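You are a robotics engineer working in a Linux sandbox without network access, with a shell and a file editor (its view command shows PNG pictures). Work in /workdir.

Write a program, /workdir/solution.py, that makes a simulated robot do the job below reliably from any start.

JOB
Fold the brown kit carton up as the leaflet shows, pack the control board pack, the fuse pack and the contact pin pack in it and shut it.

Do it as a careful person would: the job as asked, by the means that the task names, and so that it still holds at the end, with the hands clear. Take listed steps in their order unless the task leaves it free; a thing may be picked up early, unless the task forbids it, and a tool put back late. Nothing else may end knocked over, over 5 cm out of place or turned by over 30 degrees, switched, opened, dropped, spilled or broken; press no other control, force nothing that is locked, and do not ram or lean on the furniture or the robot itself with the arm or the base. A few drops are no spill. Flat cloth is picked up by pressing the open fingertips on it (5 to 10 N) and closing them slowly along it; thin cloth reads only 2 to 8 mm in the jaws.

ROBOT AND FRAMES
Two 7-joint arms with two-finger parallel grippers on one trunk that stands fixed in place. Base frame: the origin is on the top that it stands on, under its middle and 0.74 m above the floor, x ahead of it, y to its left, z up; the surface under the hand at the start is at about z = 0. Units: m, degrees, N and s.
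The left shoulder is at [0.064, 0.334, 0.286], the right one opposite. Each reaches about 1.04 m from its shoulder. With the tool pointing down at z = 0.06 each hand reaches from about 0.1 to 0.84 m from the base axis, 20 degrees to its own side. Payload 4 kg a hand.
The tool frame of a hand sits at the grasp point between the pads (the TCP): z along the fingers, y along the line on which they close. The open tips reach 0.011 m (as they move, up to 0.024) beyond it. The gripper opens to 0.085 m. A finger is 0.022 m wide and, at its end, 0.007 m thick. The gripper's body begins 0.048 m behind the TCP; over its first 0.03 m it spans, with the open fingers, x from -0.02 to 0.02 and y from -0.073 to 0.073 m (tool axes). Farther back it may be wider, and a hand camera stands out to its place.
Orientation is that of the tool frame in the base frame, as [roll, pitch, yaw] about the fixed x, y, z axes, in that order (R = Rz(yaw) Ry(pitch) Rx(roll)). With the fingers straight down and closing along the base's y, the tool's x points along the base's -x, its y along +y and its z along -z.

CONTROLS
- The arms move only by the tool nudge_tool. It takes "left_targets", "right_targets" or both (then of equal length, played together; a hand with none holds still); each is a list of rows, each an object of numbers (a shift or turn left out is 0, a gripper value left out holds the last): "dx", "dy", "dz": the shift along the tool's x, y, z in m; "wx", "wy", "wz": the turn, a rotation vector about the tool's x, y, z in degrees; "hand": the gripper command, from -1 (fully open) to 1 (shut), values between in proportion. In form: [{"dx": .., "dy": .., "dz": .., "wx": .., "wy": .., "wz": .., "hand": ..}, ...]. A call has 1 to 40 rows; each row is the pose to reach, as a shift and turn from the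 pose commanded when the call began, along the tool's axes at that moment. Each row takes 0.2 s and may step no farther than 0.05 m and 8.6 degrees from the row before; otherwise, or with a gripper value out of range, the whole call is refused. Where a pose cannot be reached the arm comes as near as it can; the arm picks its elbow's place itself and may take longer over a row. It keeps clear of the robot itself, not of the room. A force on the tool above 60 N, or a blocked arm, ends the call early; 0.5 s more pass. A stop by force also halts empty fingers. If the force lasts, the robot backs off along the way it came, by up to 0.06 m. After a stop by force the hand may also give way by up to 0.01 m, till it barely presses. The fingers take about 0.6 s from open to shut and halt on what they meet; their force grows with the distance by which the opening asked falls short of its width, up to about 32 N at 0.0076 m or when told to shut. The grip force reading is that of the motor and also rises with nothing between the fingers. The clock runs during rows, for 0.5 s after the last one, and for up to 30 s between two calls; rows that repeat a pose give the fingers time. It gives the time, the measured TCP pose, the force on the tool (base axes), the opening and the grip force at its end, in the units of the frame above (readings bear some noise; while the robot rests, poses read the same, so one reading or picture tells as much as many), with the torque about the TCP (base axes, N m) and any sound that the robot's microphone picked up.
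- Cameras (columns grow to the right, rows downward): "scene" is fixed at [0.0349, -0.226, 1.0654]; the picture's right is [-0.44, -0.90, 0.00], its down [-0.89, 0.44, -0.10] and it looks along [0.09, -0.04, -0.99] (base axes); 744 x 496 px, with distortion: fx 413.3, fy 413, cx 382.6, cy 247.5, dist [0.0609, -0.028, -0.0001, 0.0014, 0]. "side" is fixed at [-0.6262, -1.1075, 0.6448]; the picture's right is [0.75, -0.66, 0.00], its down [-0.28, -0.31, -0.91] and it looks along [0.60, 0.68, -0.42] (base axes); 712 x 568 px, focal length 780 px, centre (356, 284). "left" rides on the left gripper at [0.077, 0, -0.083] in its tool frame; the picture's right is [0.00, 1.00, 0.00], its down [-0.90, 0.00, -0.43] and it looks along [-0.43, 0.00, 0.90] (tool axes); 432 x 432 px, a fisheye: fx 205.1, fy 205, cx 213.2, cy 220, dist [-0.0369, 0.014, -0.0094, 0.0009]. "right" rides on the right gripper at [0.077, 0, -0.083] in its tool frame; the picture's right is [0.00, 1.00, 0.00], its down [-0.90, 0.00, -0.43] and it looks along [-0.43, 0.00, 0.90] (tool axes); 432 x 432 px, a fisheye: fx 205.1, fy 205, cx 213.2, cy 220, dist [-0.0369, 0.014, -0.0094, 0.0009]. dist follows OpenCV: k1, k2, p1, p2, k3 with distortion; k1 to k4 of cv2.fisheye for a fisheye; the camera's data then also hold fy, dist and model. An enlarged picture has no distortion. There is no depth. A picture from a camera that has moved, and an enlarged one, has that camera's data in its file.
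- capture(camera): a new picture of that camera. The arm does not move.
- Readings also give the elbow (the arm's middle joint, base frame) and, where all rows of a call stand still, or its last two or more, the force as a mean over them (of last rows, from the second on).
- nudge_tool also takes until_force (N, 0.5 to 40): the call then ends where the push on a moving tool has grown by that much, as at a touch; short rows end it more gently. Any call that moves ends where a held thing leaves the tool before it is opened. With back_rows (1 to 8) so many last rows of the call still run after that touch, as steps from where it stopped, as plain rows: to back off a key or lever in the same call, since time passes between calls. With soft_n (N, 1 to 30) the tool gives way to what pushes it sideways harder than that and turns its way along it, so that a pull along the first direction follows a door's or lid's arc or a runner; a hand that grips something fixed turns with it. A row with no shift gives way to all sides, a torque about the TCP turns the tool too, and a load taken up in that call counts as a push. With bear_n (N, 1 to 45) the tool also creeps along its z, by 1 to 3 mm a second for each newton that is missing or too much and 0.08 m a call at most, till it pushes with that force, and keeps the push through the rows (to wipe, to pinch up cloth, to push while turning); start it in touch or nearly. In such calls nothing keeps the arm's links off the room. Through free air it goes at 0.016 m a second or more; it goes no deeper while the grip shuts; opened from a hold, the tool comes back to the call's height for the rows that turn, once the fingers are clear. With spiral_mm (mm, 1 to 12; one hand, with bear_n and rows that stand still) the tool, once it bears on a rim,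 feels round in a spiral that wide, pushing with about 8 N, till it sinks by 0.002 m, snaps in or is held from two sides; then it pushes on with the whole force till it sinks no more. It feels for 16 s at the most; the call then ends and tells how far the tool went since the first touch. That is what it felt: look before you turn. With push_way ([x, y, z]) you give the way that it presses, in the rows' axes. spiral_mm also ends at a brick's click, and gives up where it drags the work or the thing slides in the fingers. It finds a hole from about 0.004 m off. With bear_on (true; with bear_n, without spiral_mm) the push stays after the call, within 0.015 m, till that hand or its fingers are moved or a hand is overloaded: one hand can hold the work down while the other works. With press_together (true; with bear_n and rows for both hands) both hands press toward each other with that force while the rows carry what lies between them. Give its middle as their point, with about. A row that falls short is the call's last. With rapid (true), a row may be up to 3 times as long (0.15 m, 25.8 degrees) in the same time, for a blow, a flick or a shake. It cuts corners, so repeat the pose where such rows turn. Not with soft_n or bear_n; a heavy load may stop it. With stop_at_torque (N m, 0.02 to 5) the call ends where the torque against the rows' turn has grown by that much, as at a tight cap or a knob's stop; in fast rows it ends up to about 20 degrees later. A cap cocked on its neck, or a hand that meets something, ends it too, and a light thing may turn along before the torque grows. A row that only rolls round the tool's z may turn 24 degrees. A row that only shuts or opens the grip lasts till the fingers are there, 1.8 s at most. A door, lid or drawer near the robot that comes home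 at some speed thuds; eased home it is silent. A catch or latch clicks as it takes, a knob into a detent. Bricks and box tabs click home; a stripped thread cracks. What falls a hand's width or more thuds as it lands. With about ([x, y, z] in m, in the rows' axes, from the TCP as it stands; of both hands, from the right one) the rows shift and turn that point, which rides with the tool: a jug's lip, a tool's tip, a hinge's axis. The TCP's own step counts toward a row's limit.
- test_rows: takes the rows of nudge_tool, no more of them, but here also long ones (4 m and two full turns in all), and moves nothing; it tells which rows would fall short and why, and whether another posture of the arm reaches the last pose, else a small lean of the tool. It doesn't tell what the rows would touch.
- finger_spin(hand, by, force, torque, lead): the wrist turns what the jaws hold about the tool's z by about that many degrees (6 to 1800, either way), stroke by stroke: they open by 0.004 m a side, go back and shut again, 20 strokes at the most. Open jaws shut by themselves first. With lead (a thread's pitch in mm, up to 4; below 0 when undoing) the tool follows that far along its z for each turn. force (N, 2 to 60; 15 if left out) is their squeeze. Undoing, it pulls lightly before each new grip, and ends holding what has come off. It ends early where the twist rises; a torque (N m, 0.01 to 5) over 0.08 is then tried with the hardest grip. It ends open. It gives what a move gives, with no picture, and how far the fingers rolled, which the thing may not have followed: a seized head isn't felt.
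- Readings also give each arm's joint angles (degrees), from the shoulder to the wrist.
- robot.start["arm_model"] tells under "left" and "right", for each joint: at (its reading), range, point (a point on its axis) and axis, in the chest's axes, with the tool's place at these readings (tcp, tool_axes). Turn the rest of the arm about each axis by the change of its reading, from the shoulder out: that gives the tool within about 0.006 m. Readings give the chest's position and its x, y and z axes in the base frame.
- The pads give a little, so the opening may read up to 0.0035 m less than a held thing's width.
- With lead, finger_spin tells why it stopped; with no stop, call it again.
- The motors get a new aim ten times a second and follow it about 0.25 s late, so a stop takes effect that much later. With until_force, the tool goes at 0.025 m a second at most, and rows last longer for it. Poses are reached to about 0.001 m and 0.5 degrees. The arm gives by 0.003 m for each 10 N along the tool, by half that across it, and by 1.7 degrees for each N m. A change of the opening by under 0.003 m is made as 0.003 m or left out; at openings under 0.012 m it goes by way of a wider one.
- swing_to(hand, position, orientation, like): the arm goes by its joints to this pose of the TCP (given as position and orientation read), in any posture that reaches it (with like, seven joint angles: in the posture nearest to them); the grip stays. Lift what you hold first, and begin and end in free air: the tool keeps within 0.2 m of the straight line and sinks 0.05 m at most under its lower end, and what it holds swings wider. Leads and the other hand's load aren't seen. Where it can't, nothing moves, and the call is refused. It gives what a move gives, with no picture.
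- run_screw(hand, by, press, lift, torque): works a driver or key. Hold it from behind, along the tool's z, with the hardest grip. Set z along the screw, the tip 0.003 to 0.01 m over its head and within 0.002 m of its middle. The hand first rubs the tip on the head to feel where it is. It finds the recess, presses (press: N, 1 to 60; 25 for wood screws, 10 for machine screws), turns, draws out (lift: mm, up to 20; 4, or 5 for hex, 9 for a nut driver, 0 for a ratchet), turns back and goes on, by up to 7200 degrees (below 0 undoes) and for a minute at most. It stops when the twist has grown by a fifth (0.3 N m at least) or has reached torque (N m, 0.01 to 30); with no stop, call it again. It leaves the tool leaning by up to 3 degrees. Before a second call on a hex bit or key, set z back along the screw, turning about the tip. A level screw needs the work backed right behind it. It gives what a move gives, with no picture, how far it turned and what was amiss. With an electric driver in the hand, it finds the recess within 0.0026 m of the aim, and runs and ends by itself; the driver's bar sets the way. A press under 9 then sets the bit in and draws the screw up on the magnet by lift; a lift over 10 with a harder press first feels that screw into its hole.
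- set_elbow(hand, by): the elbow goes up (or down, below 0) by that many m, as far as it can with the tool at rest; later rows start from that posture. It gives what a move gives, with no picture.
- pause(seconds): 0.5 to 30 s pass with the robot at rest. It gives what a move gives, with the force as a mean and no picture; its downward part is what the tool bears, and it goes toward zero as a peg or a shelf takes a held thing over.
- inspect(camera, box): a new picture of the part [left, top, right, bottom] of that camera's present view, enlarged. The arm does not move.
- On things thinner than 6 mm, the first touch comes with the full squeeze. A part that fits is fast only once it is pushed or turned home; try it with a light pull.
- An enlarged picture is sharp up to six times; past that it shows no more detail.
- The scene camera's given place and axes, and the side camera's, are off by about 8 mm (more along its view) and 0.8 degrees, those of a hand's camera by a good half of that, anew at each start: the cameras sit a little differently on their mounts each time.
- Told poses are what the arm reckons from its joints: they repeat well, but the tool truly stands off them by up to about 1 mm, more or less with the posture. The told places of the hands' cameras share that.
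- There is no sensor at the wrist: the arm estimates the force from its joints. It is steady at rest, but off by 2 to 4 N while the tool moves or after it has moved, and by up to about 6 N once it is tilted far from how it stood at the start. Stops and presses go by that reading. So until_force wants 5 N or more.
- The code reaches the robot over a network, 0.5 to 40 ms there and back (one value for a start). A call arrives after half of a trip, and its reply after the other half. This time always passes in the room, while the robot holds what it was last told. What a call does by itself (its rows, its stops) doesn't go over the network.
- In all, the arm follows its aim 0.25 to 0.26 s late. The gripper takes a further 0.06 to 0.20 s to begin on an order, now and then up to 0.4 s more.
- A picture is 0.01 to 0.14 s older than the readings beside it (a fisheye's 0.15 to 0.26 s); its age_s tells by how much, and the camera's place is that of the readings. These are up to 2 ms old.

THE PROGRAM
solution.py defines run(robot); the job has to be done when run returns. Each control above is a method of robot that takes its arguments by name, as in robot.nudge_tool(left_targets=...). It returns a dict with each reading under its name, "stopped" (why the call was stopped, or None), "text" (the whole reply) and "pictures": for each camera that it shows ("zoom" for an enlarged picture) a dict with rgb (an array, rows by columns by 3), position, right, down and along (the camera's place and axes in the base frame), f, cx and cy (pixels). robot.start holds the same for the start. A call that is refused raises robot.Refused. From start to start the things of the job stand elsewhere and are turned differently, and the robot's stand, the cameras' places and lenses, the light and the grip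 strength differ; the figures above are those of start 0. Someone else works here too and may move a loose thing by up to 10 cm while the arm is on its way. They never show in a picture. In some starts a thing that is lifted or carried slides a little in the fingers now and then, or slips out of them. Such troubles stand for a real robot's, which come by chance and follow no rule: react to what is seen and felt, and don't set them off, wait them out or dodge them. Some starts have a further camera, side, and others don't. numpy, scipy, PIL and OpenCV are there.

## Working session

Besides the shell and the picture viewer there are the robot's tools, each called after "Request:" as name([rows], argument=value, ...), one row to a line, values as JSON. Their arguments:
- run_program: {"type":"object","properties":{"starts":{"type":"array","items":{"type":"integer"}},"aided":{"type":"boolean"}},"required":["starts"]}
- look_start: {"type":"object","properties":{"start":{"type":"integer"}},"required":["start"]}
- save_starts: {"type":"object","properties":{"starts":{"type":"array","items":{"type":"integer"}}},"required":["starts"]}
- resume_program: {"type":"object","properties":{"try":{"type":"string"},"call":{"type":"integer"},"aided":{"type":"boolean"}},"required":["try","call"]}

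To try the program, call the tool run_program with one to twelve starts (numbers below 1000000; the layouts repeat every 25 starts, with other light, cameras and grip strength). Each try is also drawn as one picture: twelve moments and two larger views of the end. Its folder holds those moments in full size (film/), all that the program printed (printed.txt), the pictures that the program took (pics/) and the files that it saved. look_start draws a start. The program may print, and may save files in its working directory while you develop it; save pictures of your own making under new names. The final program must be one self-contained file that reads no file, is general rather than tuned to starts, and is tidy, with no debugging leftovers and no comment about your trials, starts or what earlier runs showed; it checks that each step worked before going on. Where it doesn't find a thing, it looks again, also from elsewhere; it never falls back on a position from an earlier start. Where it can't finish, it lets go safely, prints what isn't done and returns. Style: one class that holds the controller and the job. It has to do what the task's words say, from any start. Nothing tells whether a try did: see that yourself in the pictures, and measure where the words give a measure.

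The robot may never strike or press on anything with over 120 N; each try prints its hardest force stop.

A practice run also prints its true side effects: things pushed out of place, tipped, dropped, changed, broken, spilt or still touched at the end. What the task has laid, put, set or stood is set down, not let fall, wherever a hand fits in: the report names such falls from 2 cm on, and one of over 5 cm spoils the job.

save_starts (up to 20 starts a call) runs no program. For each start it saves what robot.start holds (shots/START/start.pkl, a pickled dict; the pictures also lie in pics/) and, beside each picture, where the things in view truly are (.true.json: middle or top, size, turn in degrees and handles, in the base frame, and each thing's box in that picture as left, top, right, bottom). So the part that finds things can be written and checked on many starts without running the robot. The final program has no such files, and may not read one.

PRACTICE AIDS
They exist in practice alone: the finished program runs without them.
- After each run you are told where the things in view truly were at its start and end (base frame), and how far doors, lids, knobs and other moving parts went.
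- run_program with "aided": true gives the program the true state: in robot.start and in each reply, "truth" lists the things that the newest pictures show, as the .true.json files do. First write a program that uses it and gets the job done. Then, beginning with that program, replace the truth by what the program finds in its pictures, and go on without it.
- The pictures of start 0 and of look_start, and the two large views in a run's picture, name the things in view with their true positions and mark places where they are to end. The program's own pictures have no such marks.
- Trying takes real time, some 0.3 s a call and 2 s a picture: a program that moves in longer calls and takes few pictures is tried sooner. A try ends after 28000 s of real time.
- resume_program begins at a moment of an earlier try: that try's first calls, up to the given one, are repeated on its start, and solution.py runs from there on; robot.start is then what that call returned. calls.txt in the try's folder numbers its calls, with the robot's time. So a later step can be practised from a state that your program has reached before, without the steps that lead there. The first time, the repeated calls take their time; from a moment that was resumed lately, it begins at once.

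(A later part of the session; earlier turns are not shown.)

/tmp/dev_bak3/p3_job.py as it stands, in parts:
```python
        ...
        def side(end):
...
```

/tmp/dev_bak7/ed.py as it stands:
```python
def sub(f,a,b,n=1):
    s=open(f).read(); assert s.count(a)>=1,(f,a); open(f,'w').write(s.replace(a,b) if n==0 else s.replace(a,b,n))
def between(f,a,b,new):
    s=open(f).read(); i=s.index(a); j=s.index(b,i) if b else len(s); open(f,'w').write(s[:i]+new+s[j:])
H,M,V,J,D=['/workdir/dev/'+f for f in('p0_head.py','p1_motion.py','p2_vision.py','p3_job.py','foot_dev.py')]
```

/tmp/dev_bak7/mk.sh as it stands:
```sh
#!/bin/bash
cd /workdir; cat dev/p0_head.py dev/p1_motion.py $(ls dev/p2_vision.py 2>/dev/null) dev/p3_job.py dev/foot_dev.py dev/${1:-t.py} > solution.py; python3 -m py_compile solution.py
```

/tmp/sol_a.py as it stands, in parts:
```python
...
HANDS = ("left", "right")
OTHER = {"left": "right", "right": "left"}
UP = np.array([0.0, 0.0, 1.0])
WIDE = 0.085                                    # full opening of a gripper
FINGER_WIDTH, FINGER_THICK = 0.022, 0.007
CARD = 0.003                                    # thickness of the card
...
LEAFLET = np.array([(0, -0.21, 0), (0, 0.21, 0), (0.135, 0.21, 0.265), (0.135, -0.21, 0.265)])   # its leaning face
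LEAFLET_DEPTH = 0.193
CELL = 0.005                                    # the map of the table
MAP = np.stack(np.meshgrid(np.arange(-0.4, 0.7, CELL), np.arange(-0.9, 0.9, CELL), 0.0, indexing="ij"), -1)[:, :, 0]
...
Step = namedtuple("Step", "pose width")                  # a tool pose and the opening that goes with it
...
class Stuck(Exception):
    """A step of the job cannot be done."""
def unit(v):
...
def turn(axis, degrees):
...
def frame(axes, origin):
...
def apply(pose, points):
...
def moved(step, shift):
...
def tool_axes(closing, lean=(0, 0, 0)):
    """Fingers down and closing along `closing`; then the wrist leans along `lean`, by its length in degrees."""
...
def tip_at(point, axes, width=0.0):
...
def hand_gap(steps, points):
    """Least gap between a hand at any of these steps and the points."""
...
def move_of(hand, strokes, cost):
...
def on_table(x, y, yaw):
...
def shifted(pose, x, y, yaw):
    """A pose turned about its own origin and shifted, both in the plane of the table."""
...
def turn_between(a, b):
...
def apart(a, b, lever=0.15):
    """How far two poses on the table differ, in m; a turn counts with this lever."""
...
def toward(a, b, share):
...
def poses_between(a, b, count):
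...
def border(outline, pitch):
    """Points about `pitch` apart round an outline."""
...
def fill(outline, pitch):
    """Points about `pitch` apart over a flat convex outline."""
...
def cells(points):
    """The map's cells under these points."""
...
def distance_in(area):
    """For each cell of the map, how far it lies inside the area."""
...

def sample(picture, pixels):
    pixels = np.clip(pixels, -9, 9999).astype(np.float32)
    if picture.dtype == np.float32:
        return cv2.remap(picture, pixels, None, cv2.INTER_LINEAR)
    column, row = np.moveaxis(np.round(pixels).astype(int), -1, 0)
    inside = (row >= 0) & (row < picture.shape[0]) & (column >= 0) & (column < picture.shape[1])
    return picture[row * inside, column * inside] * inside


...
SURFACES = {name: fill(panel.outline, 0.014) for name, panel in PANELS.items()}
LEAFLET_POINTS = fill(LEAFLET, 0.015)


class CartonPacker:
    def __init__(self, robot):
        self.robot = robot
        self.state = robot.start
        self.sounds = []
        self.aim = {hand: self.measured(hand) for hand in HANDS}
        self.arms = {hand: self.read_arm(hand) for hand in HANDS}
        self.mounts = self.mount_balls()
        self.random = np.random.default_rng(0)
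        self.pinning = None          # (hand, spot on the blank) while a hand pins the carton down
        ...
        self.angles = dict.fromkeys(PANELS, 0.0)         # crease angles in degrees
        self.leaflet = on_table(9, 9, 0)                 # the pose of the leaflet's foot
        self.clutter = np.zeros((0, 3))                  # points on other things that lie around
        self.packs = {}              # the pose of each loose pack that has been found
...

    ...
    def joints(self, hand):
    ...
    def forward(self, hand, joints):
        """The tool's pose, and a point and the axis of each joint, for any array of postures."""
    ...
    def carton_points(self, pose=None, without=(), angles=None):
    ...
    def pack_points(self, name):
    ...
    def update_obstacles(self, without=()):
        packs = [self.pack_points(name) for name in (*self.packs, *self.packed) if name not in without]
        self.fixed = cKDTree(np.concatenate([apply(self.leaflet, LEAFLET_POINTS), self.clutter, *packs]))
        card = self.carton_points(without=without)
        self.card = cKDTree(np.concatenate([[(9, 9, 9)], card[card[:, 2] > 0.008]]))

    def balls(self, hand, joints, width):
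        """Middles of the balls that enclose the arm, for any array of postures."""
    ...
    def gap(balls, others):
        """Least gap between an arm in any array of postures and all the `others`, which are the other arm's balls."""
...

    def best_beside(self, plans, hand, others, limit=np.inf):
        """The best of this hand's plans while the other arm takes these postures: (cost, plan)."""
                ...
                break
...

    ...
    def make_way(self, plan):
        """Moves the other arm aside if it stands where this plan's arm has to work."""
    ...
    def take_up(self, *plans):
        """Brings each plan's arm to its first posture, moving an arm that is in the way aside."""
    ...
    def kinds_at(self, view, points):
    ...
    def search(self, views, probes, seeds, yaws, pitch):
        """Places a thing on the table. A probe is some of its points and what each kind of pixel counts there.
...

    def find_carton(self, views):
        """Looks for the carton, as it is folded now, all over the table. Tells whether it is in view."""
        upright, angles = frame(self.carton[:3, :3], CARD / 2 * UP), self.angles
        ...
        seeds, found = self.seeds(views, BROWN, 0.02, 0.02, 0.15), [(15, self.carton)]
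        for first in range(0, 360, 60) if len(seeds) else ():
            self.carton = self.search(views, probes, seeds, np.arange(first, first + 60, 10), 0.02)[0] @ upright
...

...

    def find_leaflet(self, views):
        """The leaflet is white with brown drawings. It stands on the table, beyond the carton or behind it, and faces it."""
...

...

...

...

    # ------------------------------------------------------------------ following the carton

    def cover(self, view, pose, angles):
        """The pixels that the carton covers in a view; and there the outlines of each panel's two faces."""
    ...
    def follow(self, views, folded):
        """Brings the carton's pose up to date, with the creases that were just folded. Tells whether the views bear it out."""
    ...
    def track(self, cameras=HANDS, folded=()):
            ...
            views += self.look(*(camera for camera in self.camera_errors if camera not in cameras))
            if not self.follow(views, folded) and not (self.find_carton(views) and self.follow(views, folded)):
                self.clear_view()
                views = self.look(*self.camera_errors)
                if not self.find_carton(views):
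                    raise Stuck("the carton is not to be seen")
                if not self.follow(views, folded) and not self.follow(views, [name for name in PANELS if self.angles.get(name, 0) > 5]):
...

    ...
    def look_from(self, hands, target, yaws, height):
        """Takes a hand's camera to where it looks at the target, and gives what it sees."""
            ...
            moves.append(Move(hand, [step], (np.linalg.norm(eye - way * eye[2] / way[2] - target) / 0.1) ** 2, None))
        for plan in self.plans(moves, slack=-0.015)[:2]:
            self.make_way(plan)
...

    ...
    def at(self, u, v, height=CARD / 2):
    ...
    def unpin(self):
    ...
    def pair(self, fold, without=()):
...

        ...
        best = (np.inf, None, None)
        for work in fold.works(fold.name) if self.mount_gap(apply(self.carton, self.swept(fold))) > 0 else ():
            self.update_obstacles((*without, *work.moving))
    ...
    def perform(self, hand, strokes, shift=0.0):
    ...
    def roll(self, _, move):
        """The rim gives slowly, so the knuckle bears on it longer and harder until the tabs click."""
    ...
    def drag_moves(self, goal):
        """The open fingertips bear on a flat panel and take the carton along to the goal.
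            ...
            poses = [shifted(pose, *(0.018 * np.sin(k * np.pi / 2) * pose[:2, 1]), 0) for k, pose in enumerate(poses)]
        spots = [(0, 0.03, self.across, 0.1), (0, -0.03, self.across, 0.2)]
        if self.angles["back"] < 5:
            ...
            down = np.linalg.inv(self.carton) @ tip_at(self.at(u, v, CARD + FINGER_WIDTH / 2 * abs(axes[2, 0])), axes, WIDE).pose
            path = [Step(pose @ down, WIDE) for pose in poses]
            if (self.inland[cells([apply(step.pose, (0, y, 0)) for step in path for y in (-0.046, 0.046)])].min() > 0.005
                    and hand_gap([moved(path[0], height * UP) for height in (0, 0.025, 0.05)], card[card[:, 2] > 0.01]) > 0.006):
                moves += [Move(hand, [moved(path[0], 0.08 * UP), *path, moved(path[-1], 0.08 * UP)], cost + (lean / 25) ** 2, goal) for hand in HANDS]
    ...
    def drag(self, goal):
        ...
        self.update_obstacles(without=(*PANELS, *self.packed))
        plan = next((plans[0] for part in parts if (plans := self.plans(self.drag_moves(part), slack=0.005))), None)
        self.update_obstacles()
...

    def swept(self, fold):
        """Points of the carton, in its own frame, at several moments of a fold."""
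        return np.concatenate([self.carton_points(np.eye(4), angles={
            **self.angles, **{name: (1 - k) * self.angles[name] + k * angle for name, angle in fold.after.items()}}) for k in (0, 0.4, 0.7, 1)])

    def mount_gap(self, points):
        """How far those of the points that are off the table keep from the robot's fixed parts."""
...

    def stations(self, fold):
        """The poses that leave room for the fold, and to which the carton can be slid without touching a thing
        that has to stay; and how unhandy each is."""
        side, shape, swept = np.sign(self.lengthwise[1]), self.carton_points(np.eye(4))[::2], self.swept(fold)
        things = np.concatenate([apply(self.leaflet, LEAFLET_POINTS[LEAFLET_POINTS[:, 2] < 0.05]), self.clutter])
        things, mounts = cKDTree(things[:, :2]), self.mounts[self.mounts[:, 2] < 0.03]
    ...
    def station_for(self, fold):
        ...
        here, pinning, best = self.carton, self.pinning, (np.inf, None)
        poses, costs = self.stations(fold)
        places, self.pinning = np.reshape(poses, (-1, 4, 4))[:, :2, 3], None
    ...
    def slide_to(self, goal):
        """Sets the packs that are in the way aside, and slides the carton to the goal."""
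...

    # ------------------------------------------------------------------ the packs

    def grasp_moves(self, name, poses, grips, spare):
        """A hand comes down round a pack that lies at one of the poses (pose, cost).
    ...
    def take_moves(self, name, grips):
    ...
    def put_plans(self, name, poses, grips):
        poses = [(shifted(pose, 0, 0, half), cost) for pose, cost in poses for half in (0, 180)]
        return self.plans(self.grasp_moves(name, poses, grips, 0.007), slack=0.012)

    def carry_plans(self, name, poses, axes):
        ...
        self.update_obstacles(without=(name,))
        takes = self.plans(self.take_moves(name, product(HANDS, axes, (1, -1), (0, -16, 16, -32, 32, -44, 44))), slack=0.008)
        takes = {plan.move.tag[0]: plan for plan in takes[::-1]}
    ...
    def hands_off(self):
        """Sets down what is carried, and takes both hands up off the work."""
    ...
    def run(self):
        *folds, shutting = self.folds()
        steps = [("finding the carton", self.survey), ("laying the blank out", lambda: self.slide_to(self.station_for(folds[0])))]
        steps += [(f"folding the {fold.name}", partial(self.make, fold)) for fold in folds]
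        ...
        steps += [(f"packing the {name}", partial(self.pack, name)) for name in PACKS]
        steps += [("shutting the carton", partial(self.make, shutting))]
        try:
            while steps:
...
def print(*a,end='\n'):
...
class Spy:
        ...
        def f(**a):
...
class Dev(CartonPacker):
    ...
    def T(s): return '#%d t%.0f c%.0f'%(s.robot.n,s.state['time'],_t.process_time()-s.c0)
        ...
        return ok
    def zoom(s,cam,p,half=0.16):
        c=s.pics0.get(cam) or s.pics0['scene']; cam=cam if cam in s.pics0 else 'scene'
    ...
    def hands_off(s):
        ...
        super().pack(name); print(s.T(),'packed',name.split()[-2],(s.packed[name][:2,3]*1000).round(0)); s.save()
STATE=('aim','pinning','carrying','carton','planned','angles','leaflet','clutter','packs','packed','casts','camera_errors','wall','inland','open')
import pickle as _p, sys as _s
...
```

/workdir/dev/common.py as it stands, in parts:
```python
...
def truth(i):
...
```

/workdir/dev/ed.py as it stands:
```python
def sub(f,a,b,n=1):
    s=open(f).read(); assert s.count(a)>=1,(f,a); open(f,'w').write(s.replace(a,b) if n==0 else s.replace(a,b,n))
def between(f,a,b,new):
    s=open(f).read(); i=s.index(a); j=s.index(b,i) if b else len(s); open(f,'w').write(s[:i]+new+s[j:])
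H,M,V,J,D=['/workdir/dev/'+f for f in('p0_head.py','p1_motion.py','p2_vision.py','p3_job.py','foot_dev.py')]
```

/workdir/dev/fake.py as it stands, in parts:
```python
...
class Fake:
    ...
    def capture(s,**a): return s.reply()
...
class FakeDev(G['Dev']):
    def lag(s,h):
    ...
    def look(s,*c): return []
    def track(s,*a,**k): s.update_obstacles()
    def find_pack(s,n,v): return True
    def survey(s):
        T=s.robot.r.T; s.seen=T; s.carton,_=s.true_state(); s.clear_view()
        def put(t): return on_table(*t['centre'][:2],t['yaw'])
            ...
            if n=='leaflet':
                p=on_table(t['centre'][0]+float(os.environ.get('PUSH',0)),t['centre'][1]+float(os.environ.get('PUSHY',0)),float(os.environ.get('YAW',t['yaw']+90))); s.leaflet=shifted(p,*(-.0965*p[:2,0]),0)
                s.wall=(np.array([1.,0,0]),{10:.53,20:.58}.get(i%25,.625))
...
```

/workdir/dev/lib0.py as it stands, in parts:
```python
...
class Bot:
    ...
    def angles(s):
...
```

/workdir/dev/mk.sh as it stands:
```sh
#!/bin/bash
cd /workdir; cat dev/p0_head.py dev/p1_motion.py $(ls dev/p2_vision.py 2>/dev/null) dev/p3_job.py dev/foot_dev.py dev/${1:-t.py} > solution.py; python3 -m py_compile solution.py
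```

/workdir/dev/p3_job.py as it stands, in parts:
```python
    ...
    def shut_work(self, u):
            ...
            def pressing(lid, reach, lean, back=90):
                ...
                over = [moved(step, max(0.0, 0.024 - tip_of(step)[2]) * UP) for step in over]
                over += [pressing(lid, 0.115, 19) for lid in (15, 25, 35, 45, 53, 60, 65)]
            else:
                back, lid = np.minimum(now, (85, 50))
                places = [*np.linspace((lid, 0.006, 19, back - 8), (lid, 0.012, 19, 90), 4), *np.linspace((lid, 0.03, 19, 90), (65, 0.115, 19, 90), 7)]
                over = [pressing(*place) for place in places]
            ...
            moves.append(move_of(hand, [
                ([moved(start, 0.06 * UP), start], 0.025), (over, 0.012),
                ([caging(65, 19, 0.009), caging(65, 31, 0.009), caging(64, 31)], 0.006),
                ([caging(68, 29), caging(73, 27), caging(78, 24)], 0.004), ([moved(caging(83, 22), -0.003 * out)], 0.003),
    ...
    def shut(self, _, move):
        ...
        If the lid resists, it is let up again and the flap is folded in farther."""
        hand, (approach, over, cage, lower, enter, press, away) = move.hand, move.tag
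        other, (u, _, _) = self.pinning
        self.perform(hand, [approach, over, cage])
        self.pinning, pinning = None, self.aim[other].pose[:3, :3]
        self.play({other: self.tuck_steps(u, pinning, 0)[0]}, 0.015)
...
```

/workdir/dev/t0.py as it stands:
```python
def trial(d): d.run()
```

```bash
cd /workdir/dev; export OMP_NUM_THREADS=1 OPENBLAS_NUM_THREADS=1; python3 - <<'E'
from ed import *
sub(H,"LEAFLET_POINTS = fill(LEAFLET, 0.015)\n","LEAFLET_BASE = fill(np.array([*LEAFLET[:2], (LEAFLET_DEPTH, 0.21, 0), (LEAFLET_DEPTH, -0.21, 0)]), 0.015)\nLEAFLET_POINTS = np.concatenate([fill(LEAFLET, 0.015), LEAFLET_BASE])\n")
sub(M,"np.concatenate([apply(self.leaflet, LEAFLET_POINTS), self.clutter, *packs])","np.concatenate([nowhere, self.clutter, *things])")
sub(M,"        packs = [self.pack_points(name) for name in (*self.packs, *self.packed) if name not in without]\n",
"""        nowhere, things = [(9, 9, 9)], [self.pack_points(name) for name in (*self.packs, *self.packed) if name not in without]
        things += [apply(self.leaflet, LEAFLET_POINTS)] * ("leaflet" not in without)
""")
sub(M,"np.concatenate([[(9, 9, 9)], card[card[:, 2] > 0.008]])","np.concatenate([nowhere, card[card[:, 2] > 0.008]])")
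sub(M,"        self.leaflet = on_table(9, 9, 0)                 # the pose of the leaflet's foot\n","        self.leaflet = self.leaflet_home = on_table(9, 9, 0)     # the pose of the leaflet's foot, now and at the start\n")
sub(J,"apply(self.leaflet, LEAFLET_POINTS[LEAFLET_POINTS[:, 2] < 0.05])","apply(self.leaflet, LEAFLET_BASE)")
between(V,"    def find_leaflet(self, views):","    # ------------------------------------------------------------------ following the carton",'''    def find_leaflet(self, views, seeds, yaw):
        """The leaflet is white with brown drawings. Gives its pose, near one of the seeds and this yaw, and a score."""
        views = [view._replace(kinds=view.kinds * ~cv2.dilate(self.cover(view, self.carton, self.angles)[0], None, iterations=4).astype(bool))
                 for view in views]

        def probes(margin):
            inner, outer = (LEAFLET + way * margin * np.sign(LEAFLET.mean(0) - LEAFLET) * (0.5, 1, 1) for way in (1, -1))
            outer[:2] = LEAFLET[:2] + margin * np.array([(-1, -1, 0), (-1, 1, 0)])
            return [(fill(LEAFLET, 0.05), {WHITE: 0.6, BROWN: 2, TABLE: -2}), (border(outer, 0.02), {TABLE: 2, WHITE: -1}),
                    (border(inner, 0.02), {WHITE: 1, BY_ARM: 0.5, BROWN: -1, TABLE: -2})]

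        pose, score = self.search(views, probes(0.012), seeds, yaw + np.arange(-40, 41, 10), 0.03)
        return self.search(views, probes(0.003), pose[None, :3, 3], turn_between(np.eye(4), pose) + np.array([-4, 0, 4]), 0.016)[0], score

    def track_leaflet(self, last):
        """Looks for the leaflet between where it should be and where it was last seen."""
        front = apply(self.leaflet, (-0.05, 0, 0))
        views = self.look_from(HANDS, front, range(0, 360, 45), 0.33) + self.look("scene")
        seeds = np.array([apply(pose, (x, y, 0)) for pose in poses_between(self.leaflet, last, 5) for x, y in product((-0.03, 0, 0.03), repeat=2)])
        self.leaflet = self.find_leaflet(views, seeds, turn_between(np.eye(4), self.leaflet))[0]
        self.update_obstacles()

    def map_table(self, views):
        """Finds the table, the leaflet on it, which faces the carton, and the wall behind that.

        Where the table is not seen bare and nothing known lies on it, it is taken to bear something low.
        """
        bare = np.zeros(MAP.shape[:2], bool)
        for view in views:
            near = np.linalg.norm(MAP[..., :2] - view.pose[:2, 3], axis=-1) < 2.2 * view.pose[2, 3]
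            bare |= (distance_in(distance_in(near & (self.kinds_at(view, MAP) == TABLE)) < 0.012) < 0.012)
        corners = np.round(cv2.boxPoints(cv2.minAreaRect(np.argwhere(bare)[:, ::-1].astype(np.float32)))).astype(np.int32)
        self.inland = distance_in(cv2.fillConvexPoly(np.zeros(bare.shape, np.uint8), corners, 1))

        places, scenes = MAP[::6, ::6][self.inland[::6, ::6] > 0.02], [view for view in views if view.camera == "scene"]
        sides = [(places[way * (places - self.carton[:3, 3])[:, 0] > 0.08], 90 - 90 * way) for way in (1, -1)]
        rough = max((self.find_leaflet(scenes, *side) for side in sides if len(side[0])), key=lambda found: found[1])[0]
        self.leaflet = self.leaflet_home = self.find_leaflet(views, rough[None, :3, 3], turn_between(np.eye(4), rough))[0]
        corners, base = MAP[0, 0] + CELL * np.pad(corners[:, ::-1], ((0, 0), (0, 1))), apply(self.leaflet, LEAFLET_BASE)
        back = max(unit(corners - np.roll(corners, 1, axis=0)), key=lambda way: way @ self.leaflet[:3, 0])
        self.wall = (back, (np.concatenate([corners, base]) @ back).max())

        known = distance_to(np.concatenate([self.carton_points(), base, *(self.pack_points(name) for name in self.packs)])) < 0.025
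        taken = distance_in(distance_in(~bare & ~known & (self.inland > 0.01)) < 0.012) < 0.012
        self.open = np.minimum(distance_in(~taken), distance_to(base))
        self.clutter = MAP[::2, ::2][(taken & (MAP[..., 0] > 0.14))[::2, ::2]] + 0.02 * UP
        self.update_obstacles()

''')
sub(H,'''def sample(picture, pixels):''','''def distance_to(points):
    """For each cell of the map, how far it lies from the nearest of the points."""
    area = np.ones(MAP.shape[:2], bool)
    area[cells(points)] = False
    return distance_in(area)


def sample(picture, pixels):''')
sub(V,'''    def find_carton(self, views):
        """Looks for the carton, as it is folded now, all over the table. Tells whether it is in view."""''','''    def find_carton(self, views, turned=180):
        """Looks all over the table for the carton, as it is folded now and turned by so much at most. Tells whether it is in view."""''')
sub(V,"for first in range(0, 360, 60) if len(seeds) else ():","for first in range(-turned, turned, 60) if len(seeds) else ():")
sub(V,"not (self.find_carton(views) and self.follow(views, folded))","not (self.find_carton(views, 60) and self.follow(views, folded))")
sub(V,'''                if not self.find_carton(views):
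                    raise Stuck("the carton is not to be seen")''','''                if not self.find_carton(views, 60):
                    raise Stuck("the carton is not to be seen")''')
# dragging the shut carton
between(J,"        spots = [(0, 0.03, self.across, 0.1)","            path = [Step(pose @ down",'''        spots, height = [(0, 0.03, self.across, 0.1), (0, -0.03, self.across, 0.2)], CARD
        if self.angles["back"] < 5:
            spots += [(0, 0.1, self.across, 0), (0, 0.2, self.lengthwise, 0.3)]
            spots += [(u, 0.02, self.lengthwise, 0.3) for u in (-0.04, 0.04)]
            spots += [(0, v, self.across, 0.3) for v in (0.17, 0.22) if self.angles["near wing"] < 5]
        elif self.angles["lid"] > 80:
            spots, height = [(0, 0.04, self.across, 0)], 0.0495
        moves, card = [], self.carton_points()
        for (u, v, way, cost), sign, lean in product(spots, (1, -1), (0, -14, 14, -28, 28)):
            axes = tool_axes(sign * way, lean * np.cross(way, UP))
            down = np.linalg.inv(self.carton) @ tip_at(self.at(u, v, height + FINGER_WIDTH / 2 * abs(axes[2, 0])), axes, WIDE).pose
''')
sub(J,"hand_gap([moved(path[0], height * UP) for height in (0, 0.025, 0.05)], card[card[:, 2] > 0.01]) > 0.006","hand_gap([moved(path[0], rise * UP) for rise in (0, 0.025, 0.05)], card[card[:, 2] > height + 0.007]) > 0.006")
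sub(J,'''    # ------------------------------------------------------------------ the packs
''','''    # ------------------------------------------------------------------ the leaflet

    def leaflet_moves(self, goal):
        """A hand pinches the top corner on its own side, with its wrist out to that side and off the wall, and slides the leaflet."""
        moves, down = [], unit(LEAFLET[1] - LEAFLET[2])
        for (hand, corner), sign, degrees in product(zip(HANDS, LEAFLET[2:]), (1, -1), (45, 65, 85)):
            inward = unit(corner * (0, -1, 0))
            closing = np.cross(down, inward)
            along = turn(closing, degrees) @ down
            axes = np.column_stack([np.cross(sign * closing, along), sign * closing, along])

            def at_corner(pose, depth, width):
                return Step(pose @ tip_at(corner + 0.014 * (down + inward) + depth * along, axes).pose, width)

            moves.append(move_of(hand, [
                ([at_corner(self.leaflet, depth, 0.04) for depth in (-0.07, 0.016)], 0.01), ([at_corner(self.leaflet, 0.016, 0.0)], 0.01),
                ([at_corner(pose, 0.016, 0.0) for pose in poses_between(self.leaflet, goal, 5)], 0.005),
                ([at_corner(goal, 0.016, 0.03)], 0.01), ([at_corner(goal, -0.07, 0.03)], 0.01)],
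                -10 * np.linalg.norm(apply(goal, corner) - apply(self.leaflet, corner))))
        return moves

    def slide_leaflet(self, goal):
        """Tells whether the leaflet got to the goal."""
        self.unpin()
        for _ in range(4):
            self.update_obstacles(without=("leaflet",))
            plans = next(filter(None, (self.plans(self.leaflet_moves(toward(self.leaflet, goal, share))) for share in (1, 0.8, 0.6))), None)
            self.update_obstacles()
            if not plans or apart(self.leaflet, goal, 0.21) < 0.015:
                break
            self.make_way(plans[0])
            self.take_up(plans[0])
            self.planned, last = self.carton, self.leaflet
            self.perform(plans[0].move.hand, plans[0].move.tag)
            self.leaflet = goal
            self.update_obstacles()
            self.track_leaflet(last)
        return apart(self.leaflet, goal, 0.21) < 0.03

    def set_leaflet_back(self):
        """Slides the leaflet back to the wall if it stands in the arms' working space."""
        back, offset = self.wall
        middle = apply(self.leaflet, (LEAFLET_DEPTH / 2, 0, 0))
        goal = frame(np.column_stack([back, np.cross(UP, back), UP]), middle + (offset - 0.022 - LEAFLET_DEPTH - middle @ back) * back)
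        if back[0] > 0 and apart(self.leaflet, goal) > 0.06:
            self.slide_leaflet(goal)

    def restore_leaflet(self):
        """Draws the shut carton out of the leaflet's place, and slides the leaflet back into it."""
        if apart(self.leaflet, self.leaflet_home) < 0.015:
            return
        place = distance_to(apply(self.leaflet_home, LEAFLET_BASE))
        free = [pose for pose in self.stations({})[0] if place[cells(self.carton_points(pose))].min() > 0.004]
        self.slide_to(min(free, key=partial(apart, self.carton), default=self.carton))
        carton = distance_to(self.carton_points())
        way = [pose for pose in poses_between(self.leaflet, self.leaflet_home, 20) if carton[cells(apply(pose, LEAFLET_BASE))].min() > 0.004]
        self.slide_leaflet(way[-1] if way else self.leaflet)
        if apart(self.leaflet, self.leaflet_home) > 0.04:
            raise Stuck("the leaflet does not get back to its place")

    # ------------------------------------------------------------------ the packs
''')
sub(J,'''    def swept(self, fold):
        """Points of the carton, in its own frame, at several moments of a fold."""''','''    def swept(self, after):
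        """Points of the carton, in its own frame, at several moments of a fold that leaves these angles."""''')
sub(J,"for name, angle in fold.after.items()}}) for k in (0, 0.4, 0.7, 1)])","for name, angle in after.items()}}) for k in (0, 0.4, 0.7, 1)])")
sub(J,"self.mount_gap(apply(self.carton, self.swept(fold))) > 0 else ()","self.mount_gap(apply(self.carton, self.swept(fold.after))) > 0 else ()")
sub(J,'''    def stations(self, fold):
        """The poses that leave room for the fold,''','''    def stations(self, after):
        """The poses that leave room for a fold,''')
sub(J,"self.carton_points(np.eye(4))[::2], self.swept(fold)","self.carton_points(np.eye(4))[::2], self.swept(after)")
sub(J,"poses, costs = self.stations(fold)","poses, costs = self.stations(fold.after)")
sub(J,'''("finding the carton", self.survey), ("laying''','''("finding the carton", self.survey), ("making room at the leaflet", self.set_leaflet_back),
                 ("laying''')
sub(J,'''        steps += [("shutting the carton", partial(self.make, shutting))]
''','''        steps += [("shutting the carton", partial(self.make, shutting)), ("putting the leaflet back", self.restore_leaflet)]
''')
sub(D,"'angles','leaflet',","'angles','leaflet','leaflet_home',")
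sub(D,"    def zoom(s,cam","""    def track_leaflet(s,last):
        e=s.leaflet; super().track_leaflet(last); t=s.robot.truth.get('leaflet'); f=lambda p:'%s %.1f'%(p[:2,3].round(3),turn_between(np.eye(4),p))
        if t: p=on_table(*t['centre'][:2],t['yaw']+90); t=f(shifted(p,*(-.0965*p[:2,0]),0))+' tilt %s'%t['tilt']
        print(s.T(),'leaflet from',f(last),'aim',f(e),'seen',f(s.leaflet),'true',t)
    def zoom(s,cam""")
F='/workdir/dev/fake.py'
sub(F,"    def find_pack(s,n,v): return True\n","    def find_pack(s,n,v): return True\n    def find_leaflet(s,*a): return (s.leaflet,1) if not a[0] else super().find_leaflet(*a)\n")
sub(F,"s.leaflet=shifted(p,*(-.0965*p[:2,0]),0)","s.leaflet=s.leaflet_home=shifted(p,*(-.0965*p[:2,0]),0)")
E
./mk.sh t0.py; cp ../solution.py /tmp/sol_a.py; (SOL=/tmp/sol_a.py timeout 560 python3 fake.py '[8,22,11,20]' > /tmp/o1 2>&1 &  SOL=/tmp/sol_a.py timeout 560 python3 fake.py '[0,2,19,10]' > /tmp/o2 2>&1; wait); cat /tmp/o1 /tmp/o2 | grep -v "packed\|aside" | cut -c1-170
```

```text
----- 8
start [ 0.1  -0.16] 6 side -1.0 {'board': [0.27, -0.57], 'fuse': [0.04, -0.64], 'pin': [0.23, 0.12]}
#11 t22 c1 leaflet from [ 0.292 -0.187] 13.0 aim [ 0.41  -0.165] 0.0 seen [ 0.41  -0.165] 0.0 true [ 0.292 -0.187] 13.0 tilt 0
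#11 t22 c7 station far side [ 0.195 -0.045] 0 
#59 t90 c23 station near side [ 0.24  -0.085] 0 
#116 t181 c37 station near back ear [ 0.27  -0.085] 0 
#187 t299 c49 station flap [ 0.24  -0.005] 0 
#216 t341 c57 station near wing [0.18  0.075] 0 
#270 t423 c65 station back [ 0.24  -0.005] 0 
#399 t606 c84 leaflet from [ 0.41  -0.165] 0.0 aim [ 0.298 -0.186] 12.3 seen [ 0.298 -0.186] 12.3 true [ 0.292 -0.187] 13.0 tilt 0
 fs:2.2 ns:2.8 ffe:1.4 fbe:2.0 nfe:3.2 nbe:4.2 i:1.1 i:2.9 f:0.5 r:0.4 f:2.7 nw:1.0 fw:3.5 b:2.8 l:3.9
#400 t607 c84 END
----- 22
start [ 0.07 -0.16] 18 side -1.0 {'board': [0.16, -0.56], 'fuse': [0.06, -0.56], 'pin': [0.02, 0.2]}
#13 t21 c1 leaflet from [ 0.303 -0.175] 15.0 aim [ 0.41 -0.15] 0.0 seen [ 0.41 -0.15] 0.0 true [ 0.303 -0.175] 15.0 tilt 0
#13 t21 c9 station far side [ 0.195 -0.045] 0 
#45 t70 c26 station near side [ 0.24  -0.085] 0 
#102 t161 c39 station near back ear [ 0.27  -0.085] 0 
#184 t292 c50 station flap [ 0.24  -0.005] 0 
#214 t335 c56 station near wing [0.18  0.075] 0 
#283 t438 c64 station back [ 0.24  -0.005] 0 
#356 t532 c80 low route 0.32 None [ 0.29 -0.46] [0.27 0.02]
#406 t616 c82 leaflet from [ 0.41 -0.15] 0.0 aim [ 0.308 -0.174] 14.2 seen [ 0.308 -0.174] 14.2 true [ 0.303 -0.175] 15.0 tilt 0
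 fs:2.2 ns:2.8 ffe:1.4 fbe:2.0 nfe:3.2 nbe:3.3 i:1.1 i:3.0 f:0.5 r:0.4 f:2.7 nw:1.0 fw:3.5 b:2.8 l:3.9
#407 t617 c83 END
----- 11
start [ 0.15 -0.16] -3 side -1.0 {'board': [0.26, -0.6], 'fuse': [0.1, -0.56], 'pin': [0.07, 0.09]}
#13 t23 c1 leaflet from [ 0.286 -0.253] -2.0 aim [ 0.41  -0.256] 0.0 seen [ 0.41  -0.256] 0.0 true [ 0.286 -0.253] -2.0 tilt 0
#13 t23 c9 station far side [ 0.195 -0.045] 0 
#65 t99 c22 station near side [ 0.24  -0.085] 0 
#122 t190 c32 station near back ear [ 0.27  -0.085] 0 
#207 t324 c42 station flap [ 0.24  -0.005] 0 
#238 t368 c49 station near wing [0.18  0.075] 0 
#291 t450 c56 station back [ 0.24  -0.005] 0 
#347 t521 c67 low route 0.32 None [ 0.1  -0.56] [ 0.27 -0.05]
#415 t627 c74 leaflet from [ 0.41  -0.256] 0.0 aim [ 0.292 -0.253] -1.9 seen [ 0.292 -0.253] -1.9 true [ 0.286 -0.253] -2.0 tilt 0
 fs:2.5 ns:2.8 ffe:0.9 fbe:2.1 nfe:3.2 nbe:3.3 i:1.1 i:3.0 f:0.5 r:0.4 f:2.7 nw:1.0 fw:3.5 b:2.8 l:3.9
#416 t628 c74 END
----- 20
start [ 0.09 -0.15] -4 side -1.0 {'board': [0.28, -0.54], 'fuse': [0.12, -0.59], 'pin': [0.07, 0.19]}
#12 t18 c1 leaflet from [ 0.253 -0.155] 7.0 aim [ 0.365 -0.143] 0.0 seen [ 0.365 -0.143] 0.0 true [ 0.253 -0.155] 7.0 tilt 0
#12 t18 c11 station far side [0.105 0.075] 0 
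#69 t102 c20 station near side [ 0.195 -0.125] 0 
#132 t199 c28 station near front ear [ 0.225 -0.045] 0 
#247 t381 c38 station near wing [0.225 0.035] 0 
#275 t424 c44 station far wing [0.15  0.075] 0 
#306 t473 c52 station back [ 0.24  -0.045] 0 
#349 t529 c59 low route 0.32 None [ 0.27 -0.54] [ 0.2  -0.03]
#367 t552 c64 low route 0.32 None [ 0.12 -0.59] [ 0.27 -0.09]
#384 t573 c67 low route 0.32 None [ 0.35 -0.66] [ 0.28 -0.02]
#438 t661 c71 leaflet from [ 0.365 -0.143] 0.0 aim [ 0.253 -0.155] 7.0 seen [ 0.253 -0.155] 7.0 true [ 0.253 -0.155] 7.0 tilt 0
 fs:3.0 ns:2.7 ffe:2.6 fbe:1.9 nfe:4.1 nbe:1.7 i:2.2 i:4.5 f:0.7 r:0.4 f:3.6 nw:2.6 fw:3.9 b:3.3 l:3.6
#439 t662 c71 END
----- 0
start [ 0.04 -0.16] -18 side -1.0 {'board': [0.08, -0.58], 'fuse': [0.21, -0.62], 'pin': [0.18, 0.04]}
#4 t5 c7 station far side [0.12  0.075] 0 
#67 t97 c14 station near side [0.18  0.155] 12 
#140 t202 c21 station near front ear [0.18  0.035] 0 
#172 t250 c30 station near back ear [ 0.15  -0.045] 0 
#213 t316 c40 station inner [ 0.195 -0.045] -12 
#259 t393 c47 station flap [0.195 0.075] 0 
#313 t471 c60 station far wing [0.195 0.155] 0 
#341 t512 c75 station back [0.195 0.035] 0 
#358 t537 c83 station back [ 0.255 -0.005] -12 
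#378 t562 c93 station lid [0.18  0.035] 0 
#448 t651 c109 station lid [0.195 0.115] 0 
 fs:2.9 ns:2.6 ffe:4.3 fbe:3.2 nfe:1.4 nbe:1.7 i:2.5 i:5.0 f:0.7 r:0.4 f:2.1 nw:1.1 fw:3.6 b:1.4 l:5.0
#478 t703 c110 END
----- 2
start [ 0.14 -0.16] -6 side -1.0 {'board': [0.08, -0.56], 'fuse': [0.18, -0.59], 'pin': [0.14, 0.14]}
#16 t23 c1 leaflet from [ 0.335 -0.329] -4.0 aim [ 0.41  -0.336] 0.0 seen [ 0.41  -0.336] 0.0 true [ 0.335 -0.329] -4.0 tilt 0
#16 t23 c4 station far side [ 0.24  -0.085] 0 
#119 t180 c22 station near back ear [ 0.27  -0.085] 0 
#190 t298 c30 station flap [ 0.24  -0.005] 0 
#221 t342 c38 station near wing [0.18  0.075] 0 
#274 t424 c45 station back [ 0.24  -0.005] 0 
#385 t582 c61 leaflet from [ 0.41  -0.336] 0.0 aim [ 0.335 -0.329] -4.0 seen [ 0.335 -0.329] -4.0 true [ 0.335 -0.329] -4.0 tilt 0
 fs:1.6 ns:2.9 ffe:0.9 fbe:2.3 nfe:2.8 nbe:4.2 i:1.1 i:2.9 f:0.5 r:0.4 f:2.7 nw:1.0 fw:3.5 b:2.8 l:3.9
#386 t582 c62 END
----- 19
start [ 0.05 -0.16] 17 side -1.0 {'board': [-0.0, -0.6], 'fuse': [0.24, -0.62], 'pin': [0.08, 0.11]}
#12 t20 c1 leaflet from [ 0.301 -0.182] -12.0 aim [ 0.41  -0.202] 0.0 seen [ 0.41  -0.202] 0.0 true [ 0.301 -0.182] -12.0 tilt 0
#12 t20 c3 station far side [0.24  0.075] 0 
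#105 t162 c17 station near front ear [0.27  0.075] 0 
#235 t364 c32 station far wing [0.21  0.075] 0 
#262 t405 c39 station back [ 0.24  -0.005] 0 
#388 t582 c59 leaflet from [ 0.41  -0.202] 0.0 aim [ 0.301 -0.182] -12.0 seen [ 0.301 -0.182] -12.0 true [ 0.301 -0.182] -12.0 tilt 0
 fs:1.4 ns:2.9 ffe:1.0 fbe:1.7 nfe:2.7 nbe:1.6 i:2.8 i:0.6 f:0.5 r:3.5 f:1.4 nw:1.0 fw:3.6 b:2.8 l:3.7
#389 t582 c59 END
----- 10
start [ 0.03 -0.14] 3 side -1.0 {'board': [0.18, -0.57], 'fuse': [-0.01, -0.6], 'pin': [0.0, 0.18]}
#13 t20 c1 leaflet from [ 0.234 -0.126] -3.0 aim [ 0.315 -0.131] 0.0 seen [ 0.315 -0.131] 0.0 true [ 0.234 -0.126] -3.0 tilt 0
#13 t20 c8 station far side [ 0.09  -0.125] 0 
#46 t70 c12 station near side [ 0.09  -0.125] 12 
Stopped, since there is no place where both hands reach the carton. Not done: folding the far front ear, folding the far back ear, folding the near front ear, folding the
 fs:2.4 ns:3.0
#76 t120 c16 END
```

```bash
cd /workdir/dev; export OMP_NUM_THREADS=1 OPENBLAS_NUM_THREADS=1; python3 - <<'E'
from ed import *
sub(J,'''                over += [pressing(lid, 0.115, 19) for lid in (15, 25, 35, 45, 53, 60, 65)]
''','''                over += [pressing(lid, 0.115, 19) for lid in (15, 25, 35, 43, 50)]
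''')
sub(J,'''*np.linspace((lid, 0.03, 19, 90), (65, 0.115, 19, 90), 7)]''','''*np.linspace((lid, 0.03, 19, 90), (max(50, lid + 5), 0.115, 19, 90), 7)]''')
sub(J,'''(over, 0.012),
''','''(over, 0.012), ([pressing(lid, 0.115, 19) for lid in (58, 65)], 0.012),
''')
sub(J,'''        hand, (approach, over, cage, lower, enter, press, away) = move.hand, move.tag
        other, (u, _, _) = self.pinning
        self.perform(hand, [approach, over, cage])
''','''        hand, (approach, over, down, cage, lower, enter, press, away) = move.hand, move.tag
        other, (u, _, _) = self.pinning
        for strokes in ([approach, over], [down]):
            self.perform(hand, strokes)
            if self.lag(hand)[2] > 0.005:
                self.perform(hand, [(over.steps[:-4:-1], over.pace)])
                raise Stuck("a wing of the lid does not go in")
        self.perform(hand, [cage])
''')
E
./mk.sh t0.py; cat > /tmp/a.py <<'E'
import sys; sys.path.insert(0,'/workdir/dev')
from fake import *
old=CartonPacker.route
def route(s,hand,goal,width,direct,ceiling=None):
    r=old(s,hand,goal,width,direct,ceiling)
    if r is None:
        print('NOROUTE',hand,ceiling,np.degrees(s.joints(hand)).round(),np.degrees(goal).round(),s.forward(hand,s.joints(hand))[0][:3,3].round(2),s.forward(hand,goal)[0][:3,3].round(2))
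        C.append(dict(hand=hand,goal=goal,width=width,ceiling=ceiling,state=s.state,**{k:({h:tuple(v) for h,v in s.aim.items()} if k=='aim' else dict(getattr(s,k)) if isinstance(getattr(s,k),dict) else getattr(s,k)) for k in STATE})); C[-1]['state']={k:v for k,v in s.state.items() if k not in('pictures','truth')}
        pickle.dump(C,open('/tmp/noroute%s.pkl'%sys.argv[2],'wb'))
    return r
C=[]; CartonPacker.route=route
for i in eval(sys.argv[1]):
    f=Fake(i); f.i=i; G['run'](f)
E
python3 /tmp/a.py [4] a 2>&1 | grep -v station | cut -c1-220 > /tmp/o1 & python3 /tmp/a.py [20] b 2>&1 | grep -v station | cut -c1-220 > /tmp/o2; wait; cat /tmp/o1 /tmp/o2
```

```text
start [0.2  0.12] 12 side -1.0 {'board': [0.17, -0.29], 'fuse': [0.02, -0.16], 'pin': [0.19, 0.46]}
#18 t22 c6 aside board [ 0.32 -0.42]
#34 t43 c8 aside fuse [0.2  0.63]
NOROUTE left None [  4.  28. -19. 128. -29.  41.   2.] [ 94.  29.   0. 121.  47.  43. -43.] [0.25 0.12 0.11] [ 0.19 -0.03  0.11]
NOROUTE right None [ 82.  31.  -1. 102.  -5.  48. 100.] [ 50.  45. -20.  77.  16.  61. 108.] [0.09 0.11 0.13] [0.33 0.16 0.13]
NOROUTE right None [ 57.  43. -19.  84.  16.  56. 100.] [ 97.  36.   0. 105.  40.  51.  54.] [0.26 0.16 0.11] [0.16 0.11 0.11]
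NOROUTE left None [ 94.  30.  -0. 121.  48.  43. -43.] [ 45.  28. -20. 111.  31.  41.   5.] [ 0.19 -0.03  0.11] [ 0.33 -0.01  0.13]
NOROUTE right None [ 96.  36.  -0. 105.  40.  50.  54.] [ 15.   0.   0.  80.   0. 100.  54.] [0.16 0.11 0.11] [ 0.36 -0.25  0.45]
NOROUTE right None [ 74.  32.  -1. 104.   1.  45. 104.] [ 20.  43. -43. 107.  -3.  34. -51.] [0.17 0.1  0.11] [0.24 0.1  0.11]
NOROUTE left None [ 20.  43. -43. 108.  -3.  33. -50.] [ 85.  28.   0. 107.   0.  45.  95.] [ 0.24 -0.1   0.11] [ 0.1  -0.09  0.13]
NOROUTE right None [ 20.  43. -43. 108.  -3.  33. -50.] [ 29.  23. -20. 125. -15.  33. -34.] [0.23 0.1  0.11] [ 0.23 -0.04  0.11]
NOROUTE left None [ 74.  31.  -1. 104.   1.  44. 104.] [  50.   17.    0.  134.   14.   41. -151.] [ 0.17 -0.09  0.11] [0.24 0.19 0.12]
NOROUTE right None [  9.  27. -19. 129. -33.  39.   1.] [102.  27.  20. 127.  43.  31.  58.] [ 0.24 -0.09  0.11] [0.23 0.   0.11]
NOROUTE left None [ 54.  18.  -2. 126.   1.  36. -57.] [ 60.  47. -20.  81.  13.  31.   9.] [0.24 0.07 0.12] [ 0.24 -0.32  0.12]
NOROUTE right None [ 12.  37. -20. 107.  -3.  64.  61.] [101.  27.  20. 127.  20.  48. -98.] [ 0.29 -0.14  0.11] [ 0.19 -0.11  0.11]
NOROUTE left None [ 77.  35.  -0.  95.  -5.  51. 106.] [ 57.  44.   0.  78.   4.  56. -59.] [ 0.14 -0.14  0.12] [ 0.39 -0.14  0.11]
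NOROUTE left None [ 15.   0.   0.  80.   0. 100. -64.] [  66.   20.    0.  126.    0.   34. -156.] [0.36 0.25 0.45] [0.19 0.04 0.11]
#338 t499 c57 packed board [-35. -13.]
#355 t522 c57 packed fuse [33. 45.]
NOROUTE right None [15. 10.  0. 85.  0. 85. 23.] [ 73.  74. -44.  18.  37.  77.  16.] [ 0.43 -0.23  0.36] [0.19 0.45 0.13]
NOROUTE right None [15. 10.  0. 85.  0. 85. 23.] [ 73.  74. -44.  18.  37.  77.  16.] [ 0.43 -0.23  0.36] [0.19 0.45 0.13]
NOROUTE right None [15. 10.  0. 85.  0. 85. 23.] [ 73.  74. -44.  18.  37.  77.  16.] [ 0.43 -0.23  0.36] [0.19 0.45 0.13]
Stopped, since an arm finds no free way to its work. Not done: packing the contact pin pack, shutting the carton, putting the leaflet back.
 fs:3.1 ns:3.1 ffe:2.6 fbe:2.3 nfe:1.9 nbe:2.4 i:2.1 i:4.8 f:1.0 r:0.7 f:2.7 nw:0.9 fw:2.7 b:2.8
#358 t525 c57 END
start [ 0.09 -0.15] -4 side -1.0 {'board': [0.28, -0.54], 'fuse': [0.12, -0.59], 'pin': [0.07, 0.19]}
#12 t18 c1 leaflet from [ 0.253 -0.155] 7.0 aim [ 0.365 -0.143] 0.0 seen [ 0.365 -0.143] 0.0 true [ 0.253 -0.155] 7.0 tilt 0
#34 t46 c13 aside pin [ 0.35 -0.66]
NOROUTE right None [-10.  10.   0.  85.   0.  85. -22.] [  2.  27. -20. 128. -28.  42.   3.] [ 0.44 -0.4   0.36] [ 0.25 -0.13  0.11]
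NOROUTE right None [  4.  27. -20. 130.  -4.  52. 158.] [ 97.  21.  20. 129.  18.  29.  -3.] [ 0.2  -0.22  0.11] [ 0.19 -0.02  0.11]
NOROUTE left None [ 72.  26.   3. 116.  17.  35.  97.] [ 54.  51. -20.  64.  17.  68. 107.] [ 0.25 -0.03  0.11] [ 0.33 -0.21  0.13]
NOROUTE right None [-10.   0.   0.  80.   0. 100.  -4.] [ 20.  21. -20. 129.  -4.  43. -36.] [ 0.36 -0.38  0.45] [ 0.22 -0.15  0.11]
NOROUTE right None [  5.  38. -43. 119.  -9.  34. -34.] [ 28.  25. -20. 123.  -5.  45. -43.] [ 0.25 -0.01  0.11] [ 0.22 -0.1   0.11]
NOROUTE right None [ 22.  28.   0. 124. -13.  57. -12.] [ 89.  23.   0. 136.  58.  36.  39.] [ 0.22 -0.2   0.11] [ 0.22 -0.05  0.11]
NOROUTE left None [ 61.  22.  -1. 119.   1.  39. -63.] [ 64.  52. -20.  69.  15.  38.   6.] [0.22 0.02 0.12] [ 0.22 -0.37  0.12]
NOROUTE right None [-60.  10.   0.  85.   0.  85. 100.] [  98.   31.   20.  118.   -5.   62. -164.] [ 0.25 -0.66  0.36] [ 0.11 -0.11  0.11]
NOROUTE left None [ 15.  10.   0.  85.   0.  85. -86.] [  69.   24.    0.  119.    0.   37. -159.] [0.43 0.23 0.36] [ 0.19 -0.    0.11]
NOROUTE right 0.2 [-44.  16.   0. 128.  -0.  35. 110.] [ 64.  19.   0. 123.  -0.  38.  26.] [ 0.27 -0.54  0.12] [ 0.2  -0.03  0.13]
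NOROUTE right 0.32 [-44.  16.   0. 128.  -0.  35. 110.] [ 64.  19.   0. 123.  -0.  38.  26.] [ 0.27 -0.54  0.12] [ 0.2  -0.03  0.13]
#349 t529 c61 low route 0.32 None [ 0.27 -0.54] [ 0.2  -0.03]
#357 t540 c62 packed board [-35. -13.]
NOROUTE right 0.2 [-78.  13.   0. 134.  -0.  33.  96.] [ 48.  18.   0. 125.  -0.  37.  42.] [ 0.12 -0.59  0.12] [ 0.27 -0.09  0.13]
NOROUTE right 0.32 [-78.  13.   0. 134.  -0.  33.  96.] [ 48.  18.   0. 125.  -0.  37.  42.] [ 0.12 -0.59  0.12] [ 0.27 -0.09  0.13]
#367 t552 c65 low route 0.32 None [ 0.12 -0.59] [ 0.27 -0.09]
#375 t563 c65 packed fuse [33. 45.]
NOROUTE right 0.2 [-49.  30.   0. 103.  -0.  47.  49.] [ 54.  23.   0. 115.  -0.  42.  36.] [ 0.35 -0.66  0.13] [ 0.28 -0.02  0.13]
NOROUTE right 0.32 [-49.  30.   0. 103.  -0.  47.  49.] [ 54.  23.   0. 115.  -0.  42.  36.] [ 0.35 -0.66  0.13] [ 0.28 -0.02  0.13]
#384 t573 c69 low route 0.32 None [ 0.35 -0.66] [ 0.28 -0.02]
#391 t583 c69 packed pin [ 37. -20.]
NOROUTE left None [  15.   10.    0.   85.    0.   85. -159.] [-12.  35. -43. 134. -46.  21. -75.] [0.43 0.23 0.36] [0.27 0.05 0.12]
#439 t662 c71 leaflet from [ 0.365 -0.143] 0.0 aim [ 0.253 -0.155] 7.0 seen [ 0.253 -0.155] 7.0 true [ 0.253 -0.155] 7.0 tilt 0
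 fs:3.0 ns:2.7 ffe:2.6 fbe:1.9 nfe:4.1 nbe:1.7 i:2.2 i:4.5 f:0.7 r:0.4 f:3.6 nw:2.6 fw:3.9 b:3.3 l:3.6
#440 t662 c71 END
```

```bash
cd /workdir/dev; export OMP_NUM_THREADS=1 OPENBLAS_NUM_THREADS=1; python3 - <<'E'
from ed import *
sub(M,'''    def best_beside(self, plans''','''    def lone_plans(self, moves, slack=0.012):
        """Plans for one hand, which leave the other arm room to stand upright."""
        upright = {hand: self.balls(hand, np.zeros(7), 0.0) for hand in HANDS}
        return [plan for plan in self.plans(moves, slack) if self.gap(plan.balls, upright[OTHER[plan.move.hand]]).min() > 0.02]

    def best_beside(self, plans''')
sub(J,"self.plans(self.drag_moves(part), slack=0.005)","self.lone_plans(self.drag_moves(part), 0.005)")
sub(J,"self.plans(self.grasp_moves(name, poses, grips, 0.007), slack=0.012)","self.lone_plans(self.grasp_moves(name, poses, grips, 0.007))")
sub(J,"self.plans(self.take_moves(name, product(HANDS, axes, (1, -1), (0, -16, 16, -32, 32, -44, 44))), slack=0.008)","self.lone_plans(self.take_moves(name, product(HANDS, axes, (1, -1), (0, -16, 16, -32, 32, -44, 44))), 0.008)")
sub(V,"self.plans(moves, slack=-0.015)[:2]","self.lone_plans(moves, -0.015)[:2]")
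E
cat > t.py <<'E'
def trial(d):
    d.survey(); d.loud=True
    def w(s,stroke): return None
    d.set_leaflet_back(); d.robot.capture(camera='scene')
    print(d.slide_leaflet(d.leaflet_home)); d.hands_off()
E
./mk.sh t0.py; cp ../solution.py /tmp/sol_a.py; ./mk.sh t.py; (SOL=/tmp/sol_a.py nohup python3 fake.py '[4,1,3,5,7,9,12,14,15]' > /tmp/o1 2>&1 &  SOL=/tmp/sol_a.py nohup python3 fake.py '[16,17,18,21,23,24,6,13,8]' > /tmp/o2 2>&1 &)
```

```text
(no output)
```

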